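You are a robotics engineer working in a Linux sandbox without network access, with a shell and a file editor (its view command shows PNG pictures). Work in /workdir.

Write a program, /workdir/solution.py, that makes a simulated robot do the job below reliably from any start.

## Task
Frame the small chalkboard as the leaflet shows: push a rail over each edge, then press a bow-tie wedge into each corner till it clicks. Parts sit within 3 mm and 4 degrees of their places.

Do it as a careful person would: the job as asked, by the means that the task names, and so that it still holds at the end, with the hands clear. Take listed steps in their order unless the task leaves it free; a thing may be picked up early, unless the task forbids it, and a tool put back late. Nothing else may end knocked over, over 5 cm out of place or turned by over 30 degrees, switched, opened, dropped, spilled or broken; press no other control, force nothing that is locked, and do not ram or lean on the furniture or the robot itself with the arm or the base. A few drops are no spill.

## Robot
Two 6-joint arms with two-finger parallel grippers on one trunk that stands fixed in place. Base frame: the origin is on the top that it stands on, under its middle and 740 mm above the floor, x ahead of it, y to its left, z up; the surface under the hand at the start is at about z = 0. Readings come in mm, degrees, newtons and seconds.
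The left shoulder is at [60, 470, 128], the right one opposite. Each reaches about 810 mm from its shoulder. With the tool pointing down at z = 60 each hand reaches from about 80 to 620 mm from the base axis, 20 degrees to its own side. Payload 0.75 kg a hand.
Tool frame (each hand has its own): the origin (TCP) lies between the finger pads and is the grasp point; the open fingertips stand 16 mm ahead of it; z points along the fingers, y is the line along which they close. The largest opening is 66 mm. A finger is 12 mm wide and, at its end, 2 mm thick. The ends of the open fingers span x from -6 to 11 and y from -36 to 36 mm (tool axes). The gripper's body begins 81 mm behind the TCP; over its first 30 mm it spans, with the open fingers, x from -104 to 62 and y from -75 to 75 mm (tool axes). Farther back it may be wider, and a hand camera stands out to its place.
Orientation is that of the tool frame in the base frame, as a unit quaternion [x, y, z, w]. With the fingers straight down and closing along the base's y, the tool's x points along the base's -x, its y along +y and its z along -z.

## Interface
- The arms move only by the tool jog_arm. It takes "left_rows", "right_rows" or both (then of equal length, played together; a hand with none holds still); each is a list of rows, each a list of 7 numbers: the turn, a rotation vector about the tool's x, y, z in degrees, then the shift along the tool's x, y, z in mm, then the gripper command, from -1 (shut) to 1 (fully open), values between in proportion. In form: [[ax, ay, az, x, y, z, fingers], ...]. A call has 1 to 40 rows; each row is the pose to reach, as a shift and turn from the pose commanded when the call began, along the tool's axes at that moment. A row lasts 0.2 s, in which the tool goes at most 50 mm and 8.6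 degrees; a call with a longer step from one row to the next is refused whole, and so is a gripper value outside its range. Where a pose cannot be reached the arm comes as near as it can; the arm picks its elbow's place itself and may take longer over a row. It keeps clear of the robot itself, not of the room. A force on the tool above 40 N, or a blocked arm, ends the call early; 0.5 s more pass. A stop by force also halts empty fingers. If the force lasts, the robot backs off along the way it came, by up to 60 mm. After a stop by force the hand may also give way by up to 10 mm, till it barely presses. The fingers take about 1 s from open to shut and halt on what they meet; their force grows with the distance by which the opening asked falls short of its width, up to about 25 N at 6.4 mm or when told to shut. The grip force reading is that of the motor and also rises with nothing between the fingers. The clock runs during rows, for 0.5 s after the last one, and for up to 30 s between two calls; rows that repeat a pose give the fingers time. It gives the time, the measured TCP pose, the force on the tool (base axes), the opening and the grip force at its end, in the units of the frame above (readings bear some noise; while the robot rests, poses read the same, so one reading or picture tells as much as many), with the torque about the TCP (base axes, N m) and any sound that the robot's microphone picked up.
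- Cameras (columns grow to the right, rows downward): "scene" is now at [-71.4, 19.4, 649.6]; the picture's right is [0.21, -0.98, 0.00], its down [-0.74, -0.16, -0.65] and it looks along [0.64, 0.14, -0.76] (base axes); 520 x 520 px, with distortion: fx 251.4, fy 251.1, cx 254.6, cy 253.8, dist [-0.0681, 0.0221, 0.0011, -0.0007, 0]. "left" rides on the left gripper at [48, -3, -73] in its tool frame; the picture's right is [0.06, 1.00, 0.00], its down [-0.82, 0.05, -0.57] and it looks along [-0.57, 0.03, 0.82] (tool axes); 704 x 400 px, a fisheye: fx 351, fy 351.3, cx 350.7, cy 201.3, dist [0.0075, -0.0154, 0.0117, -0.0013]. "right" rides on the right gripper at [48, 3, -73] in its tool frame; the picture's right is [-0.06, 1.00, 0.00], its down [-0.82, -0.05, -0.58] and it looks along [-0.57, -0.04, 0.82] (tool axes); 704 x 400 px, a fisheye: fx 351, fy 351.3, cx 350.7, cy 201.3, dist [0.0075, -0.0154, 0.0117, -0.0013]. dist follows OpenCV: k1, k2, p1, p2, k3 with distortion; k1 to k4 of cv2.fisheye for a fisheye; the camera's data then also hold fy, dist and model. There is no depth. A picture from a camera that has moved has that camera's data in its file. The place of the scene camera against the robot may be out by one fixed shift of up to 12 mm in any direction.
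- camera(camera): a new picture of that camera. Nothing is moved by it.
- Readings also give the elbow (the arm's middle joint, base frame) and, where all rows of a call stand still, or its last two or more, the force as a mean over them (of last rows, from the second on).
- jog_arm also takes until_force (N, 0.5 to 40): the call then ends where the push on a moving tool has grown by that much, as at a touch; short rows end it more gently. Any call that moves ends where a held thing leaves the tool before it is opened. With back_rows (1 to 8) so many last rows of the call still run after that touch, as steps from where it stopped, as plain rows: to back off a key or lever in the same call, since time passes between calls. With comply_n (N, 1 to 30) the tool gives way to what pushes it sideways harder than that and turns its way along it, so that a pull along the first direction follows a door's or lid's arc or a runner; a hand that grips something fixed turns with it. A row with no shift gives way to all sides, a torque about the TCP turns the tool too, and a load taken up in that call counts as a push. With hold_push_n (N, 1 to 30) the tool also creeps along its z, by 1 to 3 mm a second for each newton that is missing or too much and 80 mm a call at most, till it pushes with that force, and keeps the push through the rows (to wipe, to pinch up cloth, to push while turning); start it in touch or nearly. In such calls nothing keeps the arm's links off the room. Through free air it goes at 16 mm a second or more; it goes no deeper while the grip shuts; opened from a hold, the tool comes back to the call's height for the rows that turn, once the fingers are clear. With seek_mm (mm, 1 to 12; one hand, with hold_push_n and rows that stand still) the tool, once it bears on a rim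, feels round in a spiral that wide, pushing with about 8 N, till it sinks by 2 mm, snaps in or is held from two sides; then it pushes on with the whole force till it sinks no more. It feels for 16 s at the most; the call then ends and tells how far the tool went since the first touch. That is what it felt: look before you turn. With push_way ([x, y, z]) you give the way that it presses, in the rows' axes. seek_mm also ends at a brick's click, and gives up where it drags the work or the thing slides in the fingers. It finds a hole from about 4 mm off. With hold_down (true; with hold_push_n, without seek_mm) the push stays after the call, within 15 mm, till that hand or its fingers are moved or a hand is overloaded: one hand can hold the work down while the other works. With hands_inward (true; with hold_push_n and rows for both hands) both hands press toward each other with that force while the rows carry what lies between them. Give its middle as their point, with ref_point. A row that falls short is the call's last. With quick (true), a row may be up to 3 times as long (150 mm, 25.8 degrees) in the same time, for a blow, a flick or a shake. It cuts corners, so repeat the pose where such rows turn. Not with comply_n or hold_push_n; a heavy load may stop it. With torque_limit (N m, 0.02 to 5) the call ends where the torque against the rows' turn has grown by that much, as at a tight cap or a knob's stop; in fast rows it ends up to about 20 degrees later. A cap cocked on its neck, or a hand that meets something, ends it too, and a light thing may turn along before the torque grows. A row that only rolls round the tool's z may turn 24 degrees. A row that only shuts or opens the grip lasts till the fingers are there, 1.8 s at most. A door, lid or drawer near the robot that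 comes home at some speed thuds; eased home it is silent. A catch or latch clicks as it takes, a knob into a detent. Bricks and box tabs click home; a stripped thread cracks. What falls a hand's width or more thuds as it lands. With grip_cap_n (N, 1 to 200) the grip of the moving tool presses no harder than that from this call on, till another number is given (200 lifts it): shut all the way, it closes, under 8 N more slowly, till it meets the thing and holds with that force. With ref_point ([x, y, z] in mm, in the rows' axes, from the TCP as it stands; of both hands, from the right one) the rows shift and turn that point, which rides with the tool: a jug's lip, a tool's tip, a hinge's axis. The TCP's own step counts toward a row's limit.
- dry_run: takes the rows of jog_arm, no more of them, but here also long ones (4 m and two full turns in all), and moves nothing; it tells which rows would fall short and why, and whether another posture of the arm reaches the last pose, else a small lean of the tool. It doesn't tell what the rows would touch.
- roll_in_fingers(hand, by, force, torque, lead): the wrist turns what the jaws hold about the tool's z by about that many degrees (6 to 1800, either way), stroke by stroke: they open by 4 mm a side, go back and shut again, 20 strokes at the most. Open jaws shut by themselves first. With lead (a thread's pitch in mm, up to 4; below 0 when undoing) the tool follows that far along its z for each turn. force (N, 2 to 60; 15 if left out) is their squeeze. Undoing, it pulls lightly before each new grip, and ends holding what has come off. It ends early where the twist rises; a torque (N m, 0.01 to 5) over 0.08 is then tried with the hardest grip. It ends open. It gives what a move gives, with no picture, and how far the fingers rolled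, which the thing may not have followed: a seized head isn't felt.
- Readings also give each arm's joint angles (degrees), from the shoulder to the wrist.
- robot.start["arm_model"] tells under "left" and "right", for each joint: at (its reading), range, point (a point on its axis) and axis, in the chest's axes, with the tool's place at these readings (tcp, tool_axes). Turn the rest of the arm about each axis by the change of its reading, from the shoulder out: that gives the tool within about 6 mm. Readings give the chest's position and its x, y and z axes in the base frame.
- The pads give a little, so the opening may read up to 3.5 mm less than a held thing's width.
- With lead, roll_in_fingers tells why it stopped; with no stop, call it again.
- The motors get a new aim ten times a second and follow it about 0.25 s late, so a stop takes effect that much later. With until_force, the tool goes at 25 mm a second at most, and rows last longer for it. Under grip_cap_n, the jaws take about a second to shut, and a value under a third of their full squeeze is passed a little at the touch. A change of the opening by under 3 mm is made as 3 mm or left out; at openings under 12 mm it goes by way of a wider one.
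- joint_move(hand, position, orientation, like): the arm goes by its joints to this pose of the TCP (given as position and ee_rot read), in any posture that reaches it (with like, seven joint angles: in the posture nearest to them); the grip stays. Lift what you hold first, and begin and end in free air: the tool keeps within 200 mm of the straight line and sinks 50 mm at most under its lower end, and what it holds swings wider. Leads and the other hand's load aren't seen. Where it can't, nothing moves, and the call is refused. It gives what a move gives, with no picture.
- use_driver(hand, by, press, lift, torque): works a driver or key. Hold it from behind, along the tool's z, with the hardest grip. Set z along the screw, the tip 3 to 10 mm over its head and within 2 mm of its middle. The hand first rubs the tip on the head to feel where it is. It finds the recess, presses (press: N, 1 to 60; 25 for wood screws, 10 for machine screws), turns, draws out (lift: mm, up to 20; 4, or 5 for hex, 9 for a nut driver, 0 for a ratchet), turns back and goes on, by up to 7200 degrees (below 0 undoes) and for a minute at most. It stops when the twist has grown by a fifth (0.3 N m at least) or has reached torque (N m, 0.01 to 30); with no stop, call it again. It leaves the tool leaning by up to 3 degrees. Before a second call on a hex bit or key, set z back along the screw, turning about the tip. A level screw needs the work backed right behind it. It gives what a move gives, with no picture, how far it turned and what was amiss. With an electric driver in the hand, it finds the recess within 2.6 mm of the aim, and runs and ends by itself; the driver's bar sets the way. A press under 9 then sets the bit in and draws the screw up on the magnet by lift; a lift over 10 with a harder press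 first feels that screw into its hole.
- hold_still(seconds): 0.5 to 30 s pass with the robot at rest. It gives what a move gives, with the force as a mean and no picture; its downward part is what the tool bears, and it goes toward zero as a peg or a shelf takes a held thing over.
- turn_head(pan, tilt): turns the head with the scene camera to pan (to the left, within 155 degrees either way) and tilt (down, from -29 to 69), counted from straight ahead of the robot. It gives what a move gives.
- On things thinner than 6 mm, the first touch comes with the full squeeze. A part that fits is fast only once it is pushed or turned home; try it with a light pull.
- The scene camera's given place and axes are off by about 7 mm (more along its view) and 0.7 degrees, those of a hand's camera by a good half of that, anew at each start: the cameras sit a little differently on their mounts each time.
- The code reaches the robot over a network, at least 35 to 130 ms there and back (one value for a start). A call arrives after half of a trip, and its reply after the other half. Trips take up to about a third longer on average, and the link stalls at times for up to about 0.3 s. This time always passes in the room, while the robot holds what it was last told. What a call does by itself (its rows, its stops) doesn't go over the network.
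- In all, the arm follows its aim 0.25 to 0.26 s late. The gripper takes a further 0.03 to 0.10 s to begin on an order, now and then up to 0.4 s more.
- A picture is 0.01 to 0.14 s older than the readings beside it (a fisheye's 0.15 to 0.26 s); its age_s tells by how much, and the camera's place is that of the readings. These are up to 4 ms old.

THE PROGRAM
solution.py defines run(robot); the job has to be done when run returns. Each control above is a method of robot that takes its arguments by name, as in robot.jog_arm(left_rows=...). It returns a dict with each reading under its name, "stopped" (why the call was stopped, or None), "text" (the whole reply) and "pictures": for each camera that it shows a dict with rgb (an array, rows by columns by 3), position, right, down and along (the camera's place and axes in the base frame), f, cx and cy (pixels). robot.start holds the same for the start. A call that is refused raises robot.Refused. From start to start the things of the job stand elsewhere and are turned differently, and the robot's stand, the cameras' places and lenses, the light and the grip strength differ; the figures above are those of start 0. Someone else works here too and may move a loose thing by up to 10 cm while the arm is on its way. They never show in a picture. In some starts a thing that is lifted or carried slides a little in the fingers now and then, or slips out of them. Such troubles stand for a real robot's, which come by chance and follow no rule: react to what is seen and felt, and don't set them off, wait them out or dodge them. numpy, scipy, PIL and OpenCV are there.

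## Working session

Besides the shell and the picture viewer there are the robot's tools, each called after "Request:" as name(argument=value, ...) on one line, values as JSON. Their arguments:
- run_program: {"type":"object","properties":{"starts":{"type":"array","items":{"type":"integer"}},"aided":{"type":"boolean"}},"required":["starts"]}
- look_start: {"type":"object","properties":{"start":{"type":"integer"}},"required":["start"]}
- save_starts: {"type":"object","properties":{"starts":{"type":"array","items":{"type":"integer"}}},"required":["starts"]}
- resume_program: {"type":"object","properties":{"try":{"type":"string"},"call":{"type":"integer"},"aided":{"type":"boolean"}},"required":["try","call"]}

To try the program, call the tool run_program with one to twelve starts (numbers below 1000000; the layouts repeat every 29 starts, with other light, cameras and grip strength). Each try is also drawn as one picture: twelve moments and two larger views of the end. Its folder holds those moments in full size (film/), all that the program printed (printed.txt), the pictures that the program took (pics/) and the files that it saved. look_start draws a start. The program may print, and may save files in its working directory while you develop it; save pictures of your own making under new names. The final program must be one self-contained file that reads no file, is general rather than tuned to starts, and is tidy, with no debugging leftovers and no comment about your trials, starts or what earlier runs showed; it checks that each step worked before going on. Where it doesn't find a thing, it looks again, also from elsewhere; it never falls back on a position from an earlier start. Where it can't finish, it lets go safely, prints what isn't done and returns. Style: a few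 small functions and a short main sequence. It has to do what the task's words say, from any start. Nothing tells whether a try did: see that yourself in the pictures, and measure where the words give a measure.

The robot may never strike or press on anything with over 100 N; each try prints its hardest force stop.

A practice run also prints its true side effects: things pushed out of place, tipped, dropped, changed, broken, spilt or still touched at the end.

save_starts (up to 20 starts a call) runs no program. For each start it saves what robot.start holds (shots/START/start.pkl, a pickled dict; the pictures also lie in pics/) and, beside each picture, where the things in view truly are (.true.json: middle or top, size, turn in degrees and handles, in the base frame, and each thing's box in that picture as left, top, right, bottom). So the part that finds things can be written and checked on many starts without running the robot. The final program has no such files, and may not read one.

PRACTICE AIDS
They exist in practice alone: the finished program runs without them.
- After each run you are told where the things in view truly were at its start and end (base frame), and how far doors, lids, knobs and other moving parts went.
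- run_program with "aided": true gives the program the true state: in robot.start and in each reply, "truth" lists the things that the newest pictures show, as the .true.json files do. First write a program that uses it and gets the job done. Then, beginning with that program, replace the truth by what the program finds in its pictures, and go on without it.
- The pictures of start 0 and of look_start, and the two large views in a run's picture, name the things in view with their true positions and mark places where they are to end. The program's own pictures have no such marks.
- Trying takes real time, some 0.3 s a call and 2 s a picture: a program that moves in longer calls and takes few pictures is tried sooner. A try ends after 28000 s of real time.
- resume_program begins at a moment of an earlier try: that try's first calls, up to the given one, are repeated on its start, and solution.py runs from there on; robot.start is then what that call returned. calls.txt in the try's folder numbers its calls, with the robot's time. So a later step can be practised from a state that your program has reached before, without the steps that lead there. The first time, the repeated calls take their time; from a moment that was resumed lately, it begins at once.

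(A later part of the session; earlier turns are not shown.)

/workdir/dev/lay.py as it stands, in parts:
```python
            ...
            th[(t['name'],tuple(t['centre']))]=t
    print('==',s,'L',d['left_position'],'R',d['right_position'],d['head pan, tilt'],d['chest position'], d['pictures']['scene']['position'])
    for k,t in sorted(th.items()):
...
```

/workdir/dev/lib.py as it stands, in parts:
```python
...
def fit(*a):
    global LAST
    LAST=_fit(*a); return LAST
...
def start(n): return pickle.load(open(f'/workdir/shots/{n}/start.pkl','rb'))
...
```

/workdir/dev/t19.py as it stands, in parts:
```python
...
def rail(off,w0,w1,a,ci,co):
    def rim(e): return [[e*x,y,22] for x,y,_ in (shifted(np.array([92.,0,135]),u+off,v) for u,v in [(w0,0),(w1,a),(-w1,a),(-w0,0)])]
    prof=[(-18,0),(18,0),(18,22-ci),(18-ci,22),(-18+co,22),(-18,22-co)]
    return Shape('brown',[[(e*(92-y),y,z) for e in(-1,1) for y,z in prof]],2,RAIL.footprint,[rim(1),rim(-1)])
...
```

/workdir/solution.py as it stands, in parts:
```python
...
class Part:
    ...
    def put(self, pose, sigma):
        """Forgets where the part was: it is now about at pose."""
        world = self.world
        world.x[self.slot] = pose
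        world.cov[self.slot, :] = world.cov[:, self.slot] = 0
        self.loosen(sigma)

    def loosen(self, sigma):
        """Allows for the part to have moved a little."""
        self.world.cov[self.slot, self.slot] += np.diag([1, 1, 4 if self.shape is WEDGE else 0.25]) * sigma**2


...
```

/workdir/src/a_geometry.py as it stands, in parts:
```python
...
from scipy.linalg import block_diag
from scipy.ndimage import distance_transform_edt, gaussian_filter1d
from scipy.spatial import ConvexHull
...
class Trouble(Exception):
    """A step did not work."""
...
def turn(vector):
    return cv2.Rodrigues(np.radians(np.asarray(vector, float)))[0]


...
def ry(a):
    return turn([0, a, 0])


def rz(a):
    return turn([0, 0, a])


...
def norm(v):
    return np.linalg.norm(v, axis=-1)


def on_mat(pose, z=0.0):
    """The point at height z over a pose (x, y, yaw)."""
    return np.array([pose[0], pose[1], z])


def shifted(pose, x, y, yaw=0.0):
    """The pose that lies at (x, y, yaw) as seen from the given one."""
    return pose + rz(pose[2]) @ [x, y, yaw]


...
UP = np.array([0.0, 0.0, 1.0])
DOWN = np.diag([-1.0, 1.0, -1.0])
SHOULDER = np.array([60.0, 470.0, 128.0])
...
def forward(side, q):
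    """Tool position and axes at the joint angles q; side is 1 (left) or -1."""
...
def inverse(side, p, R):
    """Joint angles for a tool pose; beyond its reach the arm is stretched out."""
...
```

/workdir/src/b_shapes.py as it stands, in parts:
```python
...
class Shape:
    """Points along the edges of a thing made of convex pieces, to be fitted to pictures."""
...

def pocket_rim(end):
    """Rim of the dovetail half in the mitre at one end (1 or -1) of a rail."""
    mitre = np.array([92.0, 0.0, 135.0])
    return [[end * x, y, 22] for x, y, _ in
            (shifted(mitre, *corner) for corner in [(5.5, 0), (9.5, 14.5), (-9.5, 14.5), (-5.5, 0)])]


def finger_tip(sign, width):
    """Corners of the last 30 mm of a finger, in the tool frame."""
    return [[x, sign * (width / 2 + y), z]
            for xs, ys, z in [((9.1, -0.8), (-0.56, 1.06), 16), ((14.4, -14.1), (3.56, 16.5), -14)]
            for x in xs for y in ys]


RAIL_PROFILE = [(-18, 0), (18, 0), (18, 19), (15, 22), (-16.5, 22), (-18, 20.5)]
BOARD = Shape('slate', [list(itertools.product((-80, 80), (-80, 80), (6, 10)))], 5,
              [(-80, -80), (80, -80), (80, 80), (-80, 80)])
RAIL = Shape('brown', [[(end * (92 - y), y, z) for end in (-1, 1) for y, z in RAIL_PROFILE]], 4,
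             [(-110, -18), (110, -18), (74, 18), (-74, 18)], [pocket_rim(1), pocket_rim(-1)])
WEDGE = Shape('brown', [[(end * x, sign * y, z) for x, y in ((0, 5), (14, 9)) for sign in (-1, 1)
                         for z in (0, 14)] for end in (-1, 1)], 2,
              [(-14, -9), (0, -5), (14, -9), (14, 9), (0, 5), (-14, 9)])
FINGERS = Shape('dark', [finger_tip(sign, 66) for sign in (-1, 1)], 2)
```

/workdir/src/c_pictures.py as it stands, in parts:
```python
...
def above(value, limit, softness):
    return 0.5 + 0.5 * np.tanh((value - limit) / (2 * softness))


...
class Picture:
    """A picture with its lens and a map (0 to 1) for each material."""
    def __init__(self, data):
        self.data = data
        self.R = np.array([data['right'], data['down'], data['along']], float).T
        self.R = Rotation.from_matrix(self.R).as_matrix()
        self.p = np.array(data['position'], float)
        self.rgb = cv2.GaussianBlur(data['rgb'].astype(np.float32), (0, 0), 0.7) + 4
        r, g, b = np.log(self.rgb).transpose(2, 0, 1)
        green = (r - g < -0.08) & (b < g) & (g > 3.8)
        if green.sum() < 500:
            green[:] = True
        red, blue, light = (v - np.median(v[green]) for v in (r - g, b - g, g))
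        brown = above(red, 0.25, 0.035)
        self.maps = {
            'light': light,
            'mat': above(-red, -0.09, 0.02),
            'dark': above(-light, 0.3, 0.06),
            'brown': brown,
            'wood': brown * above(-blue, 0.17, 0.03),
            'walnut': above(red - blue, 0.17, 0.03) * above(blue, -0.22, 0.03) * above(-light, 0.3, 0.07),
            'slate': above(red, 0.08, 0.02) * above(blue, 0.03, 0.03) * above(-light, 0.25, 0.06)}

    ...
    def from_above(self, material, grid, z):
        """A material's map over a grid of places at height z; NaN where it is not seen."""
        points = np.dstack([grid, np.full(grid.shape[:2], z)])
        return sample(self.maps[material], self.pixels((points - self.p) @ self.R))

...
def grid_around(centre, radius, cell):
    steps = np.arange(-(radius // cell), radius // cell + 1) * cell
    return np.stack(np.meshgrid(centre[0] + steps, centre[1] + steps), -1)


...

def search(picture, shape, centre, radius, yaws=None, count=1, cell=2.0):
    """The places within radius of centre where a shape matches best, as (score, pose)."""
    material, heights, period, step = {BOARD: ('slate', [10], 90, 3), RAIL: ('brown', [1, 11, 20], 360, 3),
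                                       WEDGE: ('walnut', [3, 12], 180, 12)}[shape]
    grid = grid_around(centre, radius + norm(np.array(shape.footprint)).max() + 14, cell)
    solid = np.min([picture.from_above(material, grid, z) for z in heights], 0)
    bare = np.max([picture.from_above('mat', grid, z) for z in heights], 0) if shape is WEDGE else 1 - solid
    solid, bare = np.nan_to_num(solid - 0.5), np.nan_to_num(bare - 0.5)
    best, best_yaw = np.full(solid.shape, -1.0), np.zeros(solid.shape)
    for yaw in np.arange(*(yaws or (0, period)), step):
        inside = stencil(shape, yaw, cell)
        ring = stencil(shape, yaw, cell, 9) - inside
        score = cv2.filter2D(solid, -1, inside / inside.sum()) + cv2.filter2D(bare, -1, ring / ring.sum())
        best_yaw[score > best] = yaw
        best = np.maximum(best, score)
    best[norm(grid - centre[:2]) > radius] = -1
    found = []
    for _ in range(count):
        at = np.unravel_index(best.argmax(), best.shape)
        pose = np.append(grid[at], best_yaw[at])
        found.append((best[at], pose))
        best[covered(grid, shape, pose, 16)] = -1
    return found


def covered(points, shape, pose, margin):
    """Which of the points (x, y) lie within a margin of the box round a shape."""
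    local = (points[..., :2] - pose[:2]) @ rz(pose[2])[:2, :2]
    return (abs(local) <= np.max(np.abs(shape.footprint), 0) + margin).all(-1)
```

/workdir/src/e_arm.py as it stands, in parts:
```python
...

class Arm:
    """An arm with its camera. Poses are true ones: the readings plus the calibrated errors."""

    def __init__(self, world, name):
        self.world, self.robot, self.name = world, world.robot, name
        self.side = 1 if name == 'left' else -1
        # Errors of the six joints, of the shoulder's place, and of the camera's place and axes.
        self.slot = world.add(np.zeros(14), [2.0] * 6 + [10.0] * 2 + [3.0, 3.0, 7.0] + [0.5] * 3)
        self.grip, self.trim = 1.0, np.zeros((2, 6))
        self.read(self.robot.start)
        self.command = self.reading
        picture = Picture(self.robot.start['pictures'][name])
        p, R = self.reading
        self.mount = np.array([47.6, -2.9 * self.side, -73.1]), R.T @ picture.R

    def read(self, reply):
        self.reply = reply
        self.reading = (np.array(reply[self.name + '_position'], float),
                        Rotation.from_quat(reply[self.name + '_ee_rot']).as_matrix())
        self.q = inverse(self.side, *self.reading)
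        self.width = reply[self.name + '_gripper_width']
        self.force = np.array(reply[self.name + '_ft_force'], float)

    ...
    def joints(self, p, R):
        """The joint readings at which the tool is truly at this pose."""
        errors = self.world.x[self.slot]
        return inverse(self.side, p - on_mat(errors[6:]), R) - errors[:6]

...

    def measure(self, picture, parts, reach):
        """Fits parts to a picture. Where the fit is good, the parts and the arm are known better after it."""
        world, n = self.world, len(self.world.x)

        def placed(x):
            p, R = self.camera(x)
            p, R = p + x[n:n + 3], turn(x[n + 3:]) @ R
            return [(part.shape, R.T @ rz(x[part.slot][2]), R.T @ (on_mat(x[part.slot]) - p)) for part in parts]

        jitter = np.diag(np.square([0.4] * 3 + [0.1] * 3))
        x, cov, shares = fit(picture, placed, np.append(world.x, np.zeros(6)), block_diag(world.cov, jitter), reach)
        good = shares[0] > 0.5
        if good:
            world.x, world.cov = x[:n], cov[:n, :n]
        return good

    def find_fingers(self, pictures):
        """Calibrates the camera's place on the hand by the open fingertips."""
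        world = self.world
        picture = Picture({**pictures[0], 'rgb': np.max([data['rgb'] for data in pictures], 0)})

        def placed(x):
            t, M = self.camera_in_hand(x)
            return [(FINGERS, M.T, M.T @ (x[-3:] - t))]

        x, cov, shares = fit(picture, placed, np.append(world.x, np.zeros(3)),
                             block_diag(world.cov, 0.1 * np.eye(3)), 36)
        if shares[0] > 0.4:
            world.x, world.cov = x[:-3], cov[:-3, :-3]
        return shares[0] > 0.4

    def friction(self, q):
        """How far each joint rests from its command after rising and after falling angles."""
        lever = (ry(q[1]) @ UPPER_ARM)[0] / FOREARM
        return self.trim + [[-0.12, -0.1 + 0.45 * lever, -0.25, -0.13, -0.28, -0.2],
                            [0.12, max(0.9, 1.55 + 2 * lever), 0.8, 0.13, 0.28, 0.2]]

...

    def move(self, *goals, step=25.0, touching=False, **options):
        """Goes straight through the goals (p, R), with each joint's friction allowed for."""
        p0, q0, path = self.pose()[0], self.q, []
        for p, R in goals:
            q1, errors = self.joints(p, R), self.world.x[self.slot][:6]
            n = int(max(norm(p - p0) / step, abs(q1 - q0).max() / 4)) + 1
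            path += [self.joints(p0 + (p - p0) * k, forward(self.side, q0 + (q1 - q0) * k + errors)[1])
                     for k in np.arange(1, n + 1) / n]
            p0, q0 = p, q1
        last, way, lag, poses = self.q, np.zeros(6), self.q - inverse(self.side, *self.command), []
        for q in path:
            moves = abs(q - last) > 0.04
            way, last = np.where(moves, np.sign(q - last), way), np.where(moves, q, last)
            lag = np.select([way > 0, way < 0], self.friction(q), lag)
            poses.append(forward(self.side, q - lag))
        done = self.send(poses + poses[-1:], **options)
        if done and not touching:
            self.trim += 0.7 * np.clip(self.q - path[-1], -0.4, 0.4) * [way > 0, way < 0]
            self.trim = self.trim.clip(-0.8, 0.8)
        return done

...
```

View /workdir/dev/m1.png

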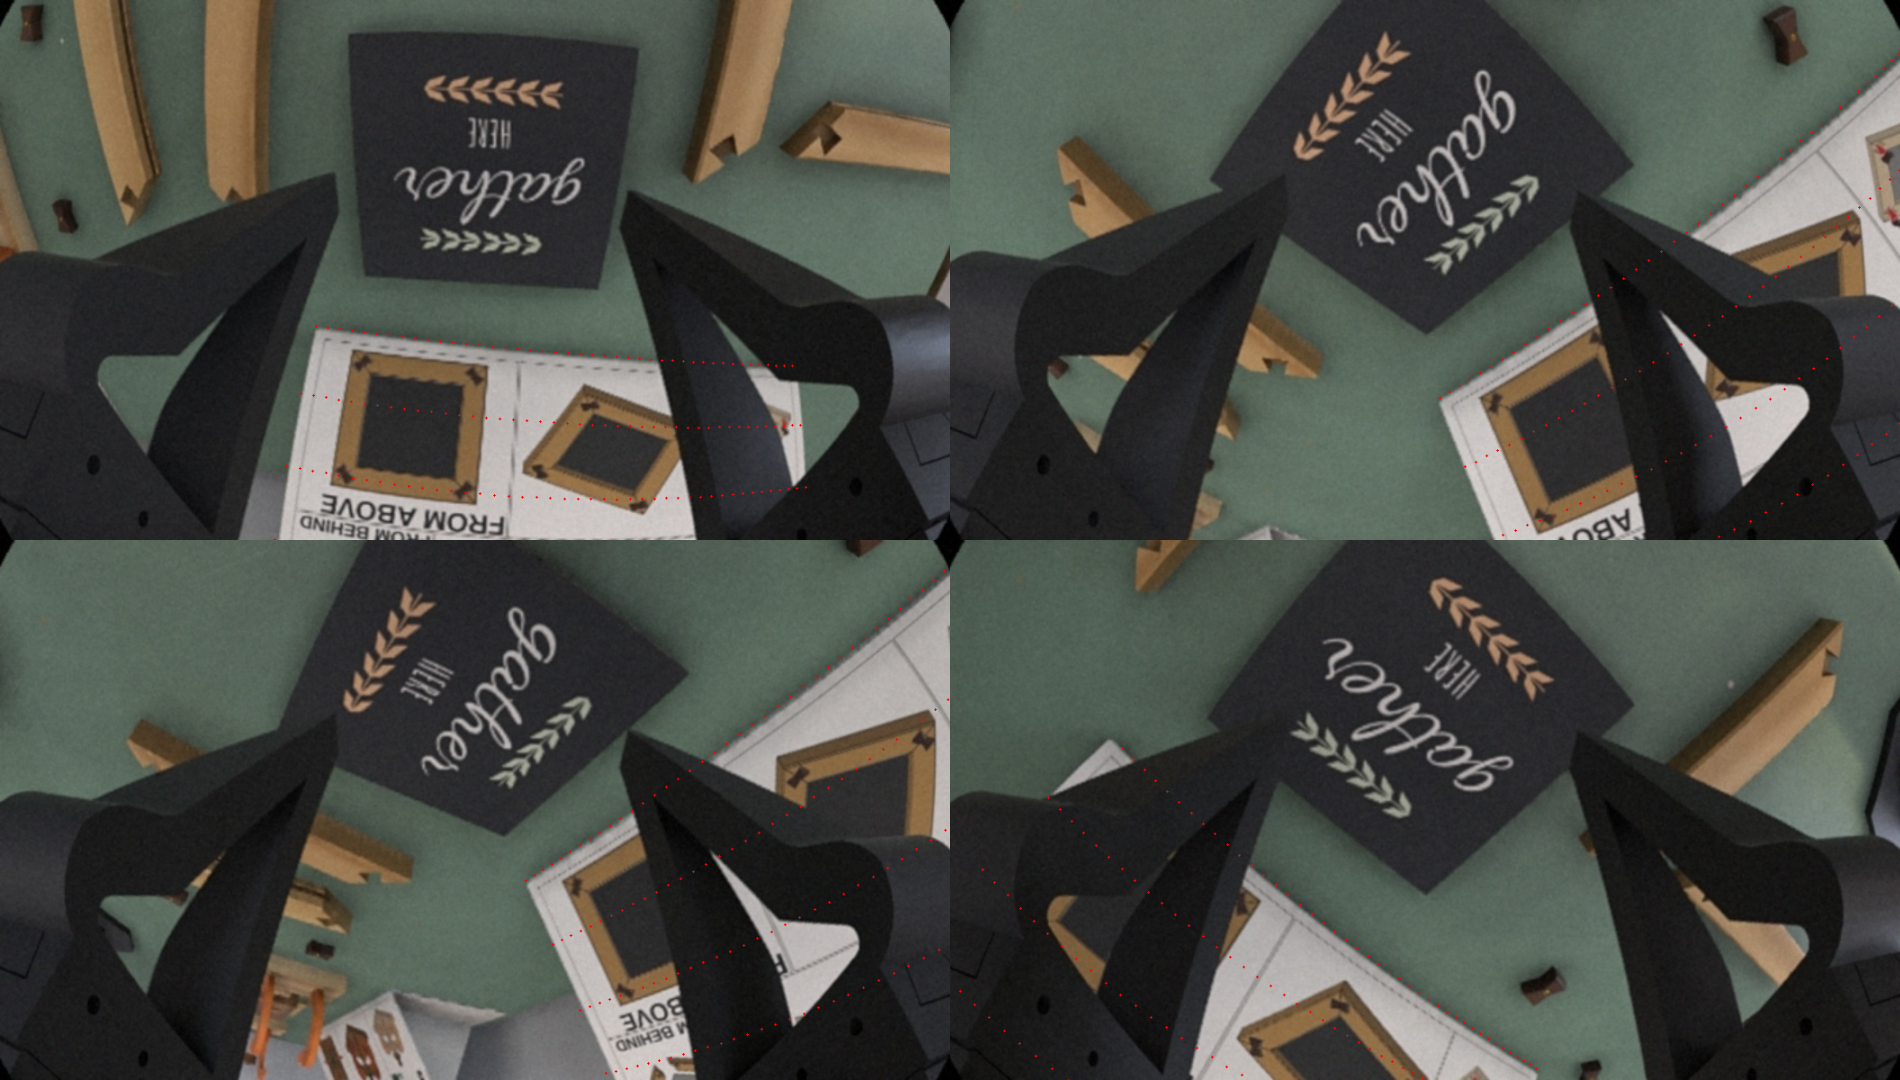

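```bash
cd /workdir/src; python3 - <<'EOF'
s=open('b_shapes.py').read()
s=s[:s.index('def pocket_rim')]+'''def pocket_rim(end):
    """Rim of the half socket in the mitre at one end (1 or -1) of a rail."""
    corners = [(5.25, 0), (9.2, 14.2), (-9.2, 14.2), (-5.25, 0)]
    return [[end * x, y, 22] for x, y, _ in (shifted(np.array([90, 2, 135]), *c) for c in corners)]


def wedge_half(end):
    """Corners of one half of a wedge, which is chamfered above and below."""
    return [[end * x, sign * (4.9 + x * 0.29 - inset), z] for z, inset in ((0, 1.4), (1.4, 0), (12.5, 0), (13.8, 1.3))
            for x in (0, 13.9 - inset) for sign in (-1, 1)]


def finger_tip(sign, width):
    """Corners of the last 30 mm of a finger, in the tool frame."""
    return [[x, sign * (width / 2 + y), z]
            for xs, ys, z in [((9.1, -0.8), (-0.56, 1.06), 16), ((14.4, -14.1), (3.56, 16.5), -14)]
            for x in xs for y in ys]


RAIL_PROFILE = [(-18, 0), (18, 0), (18, 19.8), (15.8, 22), (-15.8, 22), (-18, 19.8)]
BOARD = Shape('slate', [list(itertools.product((-80, 80), (-80, 80), (6, 10)))], 5,
              [(-80, -80), (80, -80), (80, 80), (-80, 80)])
RAIL = Shape('brown', [[(end * (92 - y), y, z) for end in (-1, 1) for y, z in RAIL_PROFILE]], 4,
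             [(-110, -18), (110, -18), (74, 18), (-74, 18)], [pocket_rim(1), pocket_rim(-1)])
WEDGE = Shape('walnut', [wedge_half(1), wedge_half(-1)], 1.5,
              [(-14, -9), (0, -5), (14, -9), (14, 9), (0, 5), (-14, 9)])
FINGERS = Shape('dark', [finger_tip(sign, 66) for sign in (-1, 1)], 2)
TIP = np.array([4.0, 0.0, 17.9])
HAND_POINTS = np.array([(x, sign * y, z) for sign in (-1, 1) for x, y, z in [
    (4, 27, 10), (-14, 37, -14), (14, 37, -14), (-28, 43, -60), (28, 43, -60), (-25, 75, -81), (25, 75, -81),
    (62, 10, -73), (-65, 35, -100), (-104, 35, -105), (-104, 35, -145), (45, 45, -200), (-45, 45, -200)]])


'''
open('b_shapes.py','w').write(s)

s=open('c_pictures.py').read()
s=s.replace("above(-light, 0.3, 0.07),","above(-light, 0.25, 0.07),")
s=s.replace('''def search(picture, shape, centre, radius, yaws=None, count=1, cell=2.0):
    """The places within radius of centre where a shape matches best, as (score, pose)."""''','''def search(picture, shape, centre, radius, others=(), yaws=None, cell=2.0):
    """Yields (score, pose) of a shape's matches within radius of centre, the best first."""''')
s=s[:s.index("    found = []\n")]+'''    for part in others:
        best[covered(grid, part.shape, part.pose, 6)] = -1
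    while True:
        at = np.unravel_index(best.argmax(), best.shape)
        pose = np.append(grid[at], best_yaw[at])
        yield best[at], pose
        best[covered(grid, shape, pose, 16)] = -1


'''+s[s.index("def covered"):]
open('c_pictures.py','w').write(s)
EOF
cat > d_world.py <<'EOF'
# ---------------------------------------------------------------- what is known

class World:
    """One joint estimate of the robot's errors and of the parts' poses, and what else stands about."""

    def __init__(self, robot):
        self.robot, self.x, self.cov = robot, np.zeros(0), np.zeros((0, 0))
        self.left, self.right, self.head = Arm(self, 'left'), Arm(self, 'right'), Head(self)
        self.board, self.parts, self.rails, self.wedges = None, [], {}, {}
        self.room = None

    def add(self, sigmas):
        self.x = np.append(self.x, np.zeros(len(sigmas)))
        self.cov = block_diag(self.cov, np.diag(np.square(sigmas)))
        return slice(len(self.x) - len(sigmas), len(self.x))

    def loose(self, shape=None):
        fitted = [self.board, *self.rails.values(), *self.wedges.values()]
        return [part for part in self.parts if part not in fitted and shape in (None, part.shape)]

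    def others(self, part):
        return [other for other in self.parts if other is not part]

    def home(self, edge, out=0.0):
        """The pose of the rail of an edge, or that many mm short of it."""
        return shifted(shifted(self.board.pose, 0, 0, edge), 0, -92 - out)


class Part:
    """A thing that lies flat, with its pose (x, y, yaw) kept in the world's estimate."""

    def __init__(self, world, shape, pose):
        self.world, self.shape, self.slot = world, shape, world.add(np.zeros(3))
        self.put(pose, 6)
        world.parts.append(self)

    @property
    def pose(self):
        return self.world.x[self.slot].copy()

    def put(self, pose, sigma):
        """Forgets where the part was: it is now about at pose."""
        world = self.world
        world.x[self.slot] = pose
        world.cov[self.slot, :] = world.cov[:, self.slot] = 0
        self.loosen(sigma)

    def loosen(self, sigma):
        """Allows for the part to have moved a little."""
        self.world.cov[self.slot, self.slot] += np.diag([1, 1, 9 if self.shape is WEDGE else 0.5]) * sigma**2

    def contour(self, pose=None):
        pose = self.pose if pose is None else pose
        return (self.shape.points @ rz(pose[2]).T + on_mat(pose))[:, :2]


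class Room:
    """The free space round all that is neither mat nor part, from one picture of the head camera."""
    CELL, LEVEL = 5.0, 10.0

    def __init__(self, picture, parts):
        self.grid = grid_around((340, 130), 700, self.CELL)
        levels = np.arange(0, 300, self.LEVEL)
        standing = np.ones(self.grid.shape[:2], bool)
        for part in parts:
            standing &= ~covered(self.grid, part.shape, part.pose, 12)
        height = np.zeros(standing.shape)
        for z in levels:
            standing &= picture.from_above('mat', self.grid, z) < 0.2
            height += self.LEVEL * standing
        height[height < 25] = 0
        # The tall things are leaflets, which lean back from their foot.
        behind_foot = np.zeros(height.shape)
        for k in range(1, height.shape[1]):
            behind_foot[:, k] = (behind_foot[:, k - 1] + self.CELL) * (height[:, k] > 0)
        height = np.where(height > 200, np.minimum(height, 2 * behind_foot), height)
        self.free = self.CELL * np.array([distance_transform_edt(height <= z) - distance_transform_edt(height > z)
                                          for z in levels - self.LEVEL * (levels > 0)], np.float32)

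    def clearance(self, points):
        """Level distance from each point to the nearest obstacle of its height."""
        cells = (points - on_mat(self.grid[0, 0])) / [self.CELL, self.CELL, self.LEVEL]
        return map_coordinates(self.free, np.moveaxis(cells, -1, 0)[[2, 1, 0]], order=1, mode='nearest')


class Eye:
    """A camera whose errors are part of the world's estimate."""

    def measure(self, picture, parts, reach):
        """Fits parts to a picture; tells whether the first of them is really there."""
        world, n = self.world, len(self.world.x)

        def placed(x):
            p, R = self.camera(x)
            p, R = p + x[n:n + 3], turn(x[n + 3:]) @ R
            return [(part.shape, R.T @ rz(x[part.slot][2]), R.T @ (on_mat(x[part.slot]) - p)) for part in parts]

        jitter = np.diag(np.square([0.3] * 3 + [0.1] * 3))
        x, cov, shares = fit(picture, placed, np.append(world.x, np.zeros(6)), block_diag(world.cov, jitter), reach)
        sharpness = np.linalg.eigvalsh(np.linalg.inv(cov)[parts[0].slot, parts[0].slot][:2, :2])[0]
        good = shares[0] > 0.35 and sharpness > 2
        if good:
            world.x, world.cov = x[:n], cov[:n, :n]
        return good


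class Head(Eye):
    def __init__(self, world):
        self.world, self.slot = world, world.add([9.0] * 3 + [0.7] * 3)
        self.pan = world.robot.start['head pan, tilt'][0]

    def picture(self, pan=0, tilt=55):
        self.world.robot.turn_head(pan=self.pan + pan, tilt=tilt)
        picture = Picture(self.world.robot.camera(camera='scene')['pictures']['scene'])
        self.stated = picture.p, picture.R
        picture.p, picture.R = self.camera()
        return picture

    def camera(self, x=None):
        errors = (self.world.x if x is None else x)[self.slot]
        return self.stated[0] + errors[:3], self.stated[1] @ turn(errors[3:])


EOF
python3 - <<'EOF'
s=open('a_geometry.py').read()
s=s.replace("distance_transform_edt, gaussian_filter1d","distance_transform_edt, gaussian_filter1d, map_coordinates")
open('a_geometry.py','w').write(s)
s=open('e_arm.py').read()
s=s.replace("class Arm:","class Arm(Eye):")
s=s.replace("world.add(np.zeros(14), [2.0] * 6 + [10.0] * 2 +","world.add([2.5] * 6 + [3.0] * 2 +")
s=s[:s.index("    def measure(self")]+s[s.index("    def find_fingers"):]
s=s.replace("self.grip, self.trim = 1.0, np.zeros((2, 6))","self.grip, self.trim, self.held, self.calibrated = 1.0, np.zeros((2, 6)), None, False")
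a=s.index("    def move(self"); b=s.index("        last, way, lag, poses")
s=s[:a]+'''    def path(self, goals, step):
        """Joint readings along straight lines through the goals (p, R)."""
        p0, q0, path = self.pose()[0], self.q, []
        for p, R in goals:
            q1, errors = self.joints(p, R), self.world.x[self.slot][:6]
            n = int(max(norm(p - p0) / step, abs(q1 - q0).max() * 5 / step)) + 1
            path += [self.joints(p0 + (p - p0) * k, forward(self.side, q0 + (q1 - q0) * k + errors)[1])
                     for k in np.arange(1, n + 1) / n]
            p0, q0 = p, q1
        return path

    def move(self, *goals, step=25.0, touching=False, **options):
        """Goes through the goals with each joint's friction allowed for; in free air it learns that friction."""
        path = self.path(goals, step)
'''+s[b:]
s=s.rstrip('\n')+'''

    def effort(self, p, R):
        """How awkward a pose is: inf out of reach, high near obstacles and near the arm's limits."""
        q = self.joints(p, R)
        if not (q[1] < 67 and 35 < q[2] < 173 and 12 < q[4] < 122 and abs(q[3]) < 85 and abs(q[5]) < 170):
            return np.inf
        points = HAND_POINTS if self.held is None else np.vstack([HAND_POINTS, self.held.points()])
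        points = p + points @ R.T
        crowding = np.maximum(0, 18 - self.world.room.clearance(points))
        too_low = np.maximum(0, 36 - points[:len(HAND_POINTS), 2][HAND_POINTS[:, 2] < -50])
        return (crowding**2).sum() / 18 + too_low.sum() + 0.3 * max(0, 50 - q[2])

    def can_reach(self, p, R):
        """Asks the robot whether the arm would stay clear of itself at a pose."""
        rows = self.rows([forward(self.side, q) for q in self.path([(p, R)], 400)])
        return f'row {len(rows)}' not in self.robot.dry_run(**{self.name + '_rows': rows})['text']

    def travel(self, p, R):
        """Goes to a pose in free air, by way of open space where the hand or its load needs room to turn."""
        p0, R0 = self.pose()
        open_space = np.array([250.0, 200.0 * self.side, max(p0[2], p[2])])
        routes = [[(p0 + k * (open_space - p0), R0), (p + j * (open_space - p), R), (p, R)]
                  for k in (0, 0.3, 0.7) for j in (0, 0.3, 0.7)]

        def cost(route):
            errors = self.world.x[self.slot]
            poses = [forward(self.side, q + errors[:6]) for q in self.path(route, 70)]
            return max(min(self.effort(*pose), 999) for pose in poses) + 0.3 * len(poses)

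        self.move(*min(routes, key=cost))
        if norm(self.pose()[0] - p) > 20:
            raise Trouble(f'the {self.name} arm did not get where it was to go')

    def park(self):
        p, R = self.pose()
        goal = np.array([250.0, 480.0, 290.0] if self.side > 0 else [240.0, -380.0, 260.0])
        if norm(p - goal) > 30:
            self.move((p + UP * max(0, 170 - p[2]) - on_mat(p - SHOULDER * [1, self.side, 1]) * 0.1, R), (goal, DOWN))


'''
open('e_arm.py','w').write(s)
EOF
cd ../dev; python3 -c "
import pickle
print(open('../runs/007_start0/printed.txt').read()[-900:])
"; python3 - <<'EOF'
from lib import *
for r in (400,500,560,580,590,595): print(r,inverse(1,np.array([60+r,470,25.]),DOWN),inverse(1,np.array([60+r,470,90.]),DOWN))
for r in (130,160,200,250): print(r,*[inverse(1,np.array([60+r,470,25.]),ry(l)@DOWN) for l in (0,15,30)])
EOF
```

```text
{'stopped': None, 'text': "left hand would fall short: row 9 (row 9: the arm would meet the robot's body; short by 23.0 mm and 0.0 degrees; no clear posture reaches the last pose from here; it does with the tool turned by [0.0, 30.0, -2.0] degrees about the base axes)", 'left hand would fall short': "row 9 (row 9: the arm would meet the robot's body; short by 23.0 mm and 0.0 degrees; no clear posture reaches the last pose from here; it does with the tool turned by [0.0, 30.0, -2.0] degrees about the base axes)", 'pictures': {}}

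400 [ -0.    18.56 105.67  -0.    55.77  -0.  ] [ -0.    12.71 100.42  -0.    66.87  -0.  ]
500 [-0.   35.38 76.84 -0.   67.79 -0.  ] [-0.   31.32 70.93 -0.   77.76 -0.  ]
560 [-0.   48.89 51.81 -0.   79.3  -0.  ] [-0.   46.98 42.9  -0.   90.11 -0.  ]
580 [-0.   55.49 39.13 -0.   85.38 -0.  ] [-0.   56.87 24.   -0.   99.13 -0.  ]
590 [-0.   60.22 29.88 -0.   89.89 -0.  ] [ -0.    63.44  11.23  -0.   105.33  -0.  ]
595 [-0.   63.82 22.78 -0.   93.4  -0.  ] [ -0.    63.56  11.23  -0.   105.2   -0.  ]
130 [ -0.   -30.37 160.22  -0.    50.15  -0.  ] [ -0.   -16.45 152.14  -0.    59.31  -0.  ] [ -0.    -3.51 144.51  -0.    69.    -0.  ]
160 [ -0.   -22.7  155.29  -0.    47.41  -0.  ] [ -0.   -10.58 146.62  -0.    58.96  -0.  ] [ -0.     1.19 138.49  -0.    70.32  -0.  ]
200 [ -0.   -14.12 148.22  -0.    45.91  -0.  ] [ -0.    -3.58 138.88  -0.    59.7   -0.  ] [ -0.     7.12 130.14  -0.    72.73  -0.  ]
250 [ -0.    -5.   138.72  -0.    46.28  -0.  ] [ -0.     4.39 128.62  -0.    61.99  -0.  ] [ -0.    14.3  119.08  -0.    76.62  -0.  ]
```

```bash
cd /workdir && ls && wc -l src/* dev/*.py && cat src/a_geometry.py src/b_shapes.py
```

```text
dev
pics
runs
shots
solution.py
src
start0
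  100 src/a_geometry.py
   65 src/b_shapes.py
  163 src/c_pictures.py
  123 src/d_world.py
  178 src/e_arm.py
   39 dev/base.py
   54 dev/ctl0.py
   19 dev/e1.py
   32 dev/e2.py
   30 dev/e3.py
   32 dev/e4.py
   19 dev/e5.py
   36 dev/e6.py
   62 dev/fit0.py
   20 dev/hooks.py
   55 dev/k1.py
   24 dev/kin0.py
   16 dev/kin1.py
   11 dev/lay.py
    9 dev/lay2.py
   35 dev/lib.py
   13 dev/mont.py
   13 dev/t1.py
   54 dev/t10.py
   15 dev/t11.py
   12 dev/t12.py
   10 dev/t13.py
   14 dev/t14.py
   10 dev/t15.py
   25 dev/t16.py
   10 dev/t17.py
   15 dev/t18.py
   26 dev/t19.py
   11 dev/t2.py
   11 dev/t20.py
   11 dev/t21.py
   16 dev/t3.py
   32 dev/t4.py
   15 dev/t5.py
   15 dev/t6.py
   20 dev/t7.py
    9 dev/t8.py
   23 dev/t9.py
   32 dev/vis0.py
 1534 total
"""Frames the chalkboard: four rails over its edges, then a wedge into each corner.

The head camera finds the parts. Each hand camera calibrates its arm on the board and
measures every part again before and after it is touched. The left hand assembles; the
right hand only brings over what the left cannot reach. Units: mm, degrees, newtons.
"""
import itertools

import cv2
import numpy as np
from scipy.linalg import block_diag
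from scipy.ndimage import distance_transform_edt, gaussian_filter1d, map_coordinates
from scipy.spatial import ConvexHull
from scipy.spatial.transform import Rotation


class Trouble(Exception):
    """A step did not work."""


# ---------------------------------------------------------------- geometry

def turn(vector):
    return cv2.Rodrigues(np.radians(np.asarray(vector, float)))[0]


def rotvec(R):
    return Rotation.from_matrix(R).as_rotvec(degrees=True)


def rx(a):
    return turn([a, 0, 0])


def ry(a):
    return turn([0, a, 0])


def rz(a):
    return turn([0, 0, a])


def wrap(a, period=360):
    return (a + period / 2) % period - period / 2


def bearing(v):
    return np.degrees(np.arctan2(v[1], v[0]))


def norm(v):
    return np.linalg.norm(v, axis=-1)


def on_mat(pose, z=0.0):
    """The point at height z over a pose (x, y, yaw)."""
    return np.array([pose[0], pose[1], z])


def shifted(pose, x, y, yaw=0.0):
    """The pose that lies at (x, y, yaw) as seen from the given one."""
    return pose + rz(pose[2]) @ [x, y, yaw]


def relative(pose, to):
    x, y, yaw = rz(-to[2]) @ (pose - to)
    return np.array([x, y, wrap(yaw)])


UP = np.array([0.0, 0.0, 1.0])
DOWN = np.diag([-1.0, 1.0, -1.0])
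SHOULDER = np.array([60.0, 470.0, 128.0])
UPPER_ARM = np.array([59.55, 0.0, 300.04])
FOREARM, HAND = 300.0, 199.75
FLANGE = ry(-90) @ DOWN


def forward(side, q):
    """Tool position and axes at the joint angles q; side is 1 (left) or -1."""
    base = rz(-side * q[0])
    fore = base @ ry(q[1] + q[2] - 90)
    R = fore @ rx(-side * q[3]) @ ry(q[4]) @ rx(-side * q[5]) @ FLANGE
    wrist = SHOULDER * [1, side, 1] + base @ ry(q[1]) @ UPPER_ARM + FOREARM * fore[:, 0]
    return wrist + HAND * R[:, 2], R


def inverse(side, p, R):
    """Joint angles for a tool pose; beyond its reach the arm is stretched out."""
    d = p - HAND * R[:, 2] - SHOULDER * [1, side, 1]
    upper = norm(UPPER_ARM)
    span = min(norm(d), upper + FOREARM - 1e-6)
    crank = np.arctan2(UPPER_ARM[0], UPPER_ARM[2])
    lift = np.arccos((upper**2 + span**2 - FOREARM**2) / (2 * upper * span))
    bend = np.arccos((upper**2 + FOREARM**2 - span**2) / (2 * upper * FOREARM))
    q2, q3 = np.degrees([np.arctan2(norm(d[:2]), d[2]) - lift - crank, np.pi - bend + crank])
    M = (rz(bearing(d)) @ ry(q2 + q3 - 90)).T @ R @ FLANGE.T
    return np.array([-side * bearing(d), q2, q3, -side * bearing([-M[2, 0], M[1, 0]]),
                     np.degrees(np.arccos(M[0, 0])), -side * bearing([M[0, 2], M[0, 1]])])


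# ---------------------------------------------------------------- shapes

class Shape:
    """Points along the edges of a thing made of convex pieces, to be fitted to pictures."""

    def __init__(self, material, pieces, spacing, footprint=None, rims=()):
        self.material, self.footprint = material, footprint
        self.height = np.max(np.vstack(pieces)[:, 2])
        edges = []
        for corners in map(np.array, pieces):
            hull = ConvexHull(corners)
            faces = hull.equations[:, :3]
            for i, k in itertools.product(range(len(faces)), range(3)):
                j = hull.neighbors[i, k]
                if j > i and faces[i] @ faces[j] < 0.9999:
                    edges.append((*corners[np.delete(hull.simplices[i], k)], faces[i], faces[j], False))
        for rim in map(np.array, rims):
            for a, b in zip(rim, rim[1:]):
                inward = rim.mean(0) - (a + b) / 2
                edges.append((a, b, UP, inward / norm(inward) - UP, True))
        rows = []
        for a, b, *rest in edges:
            n = max(1, int(norm(b - a) / (2 if rest[-1] else spacing)))
            rows += [(a + (b - a) * (k + 0.5) / n, (b - a) / norm(b - a), *rest) for k in range(n)]
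        self.points, self.along, self.face, self.next_face, self.is_rim = map(np.array, zip(*rows))

    def outline(self, eye):
        """Which of the points lie on a contour as seen from eye."""
        sight = eye - self.points
        return self.is_rim | ((sight * self.face).sum(1) * (sight * self.next_face).sum(1) < 0)


def pocket_rim(end):
    """Rim of the half socket in the mitre at one end (1 or -1) of a rail."""
    corners = [(5.25, 0), (9.2, 14.2), (-9.2, 14.2), (-5.25, 0)]
    return [[end * x, y, 22] for x, y, _ in (shifted(np.array([90, 2, 135]), *c) for c in corners)]


def wedge_half(end):
    """Corners of one half of a wedge, which is chamfered above and below."""
    return [[end * x, sign * (4.9 + x * 0.29 - inset), z] for z, inset in ((0, 1.4), (1.4, 0), (12.5, 0), (13.8, 1.3))
            for x in (0, 13.9 - inset) for sign in (-1, 1)]


def finger_tip(sign, width):
    """Corners of the last 30 mm of a finger, in the tool frame."""
    return [[x, sign * (width / 2 + y), z]
            for xs, ys, z in [((9.1, -0.8), (-0.56, 1.06), 16), ((14.4, -14.1), (3.56, 16.5), -14)]
            for x in xs for y in ys]


RAIL_PROFILE = [(-18, 0), (18, 0), (18, 19.8), (15.8, 22), (-15.8, 22), (-18, 19.8)]
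BOARD = Shape('slate', [list(itertools.product((-80, 80), (-80, 80), (6, 10)))], 5,
              [(-80, -80), (80, -80), (80, 80), (-80, 80)])
RAIL = Shape('brown', [[(end * (92 - y), y, z) for end in (-1, 1) for y, z in RAIL_PROFILE]], 4,
             [(-110, -18), (110, -18), (74, 18), (-74, 18)], [pocket_rim(1), pocket_rim(-1)])
WEDGE = Shape('walnut', [wedge_half(1), wedge_half(-1)], 1.5,
              [(-14, -9), (0, -5), (14, -9), (14, 9), (0, 5), (-14, 9)])
FINGERS = Shape('dark', [finger_tip(sign, 66) for sign in (-1, 1)], 2)
TIP = np.array([4.0, 0.0, 17.9])
HAND_POINTS = np.array([(x, sign * y, z) for sign in (-1, 1) for x, y, z in [
    (4, 27, 10), (-14, 37, -14), (14, 37, -14), (-28, 43, -60), (28, 43, -60), (-25, 75, -81), (25, 75, -81),
    (62, 10, -73), (-65, 35, -100), (-104, 35, -105), (-104, 35, -145), (45, 45, -200), (-45, 45, -200)]])
```

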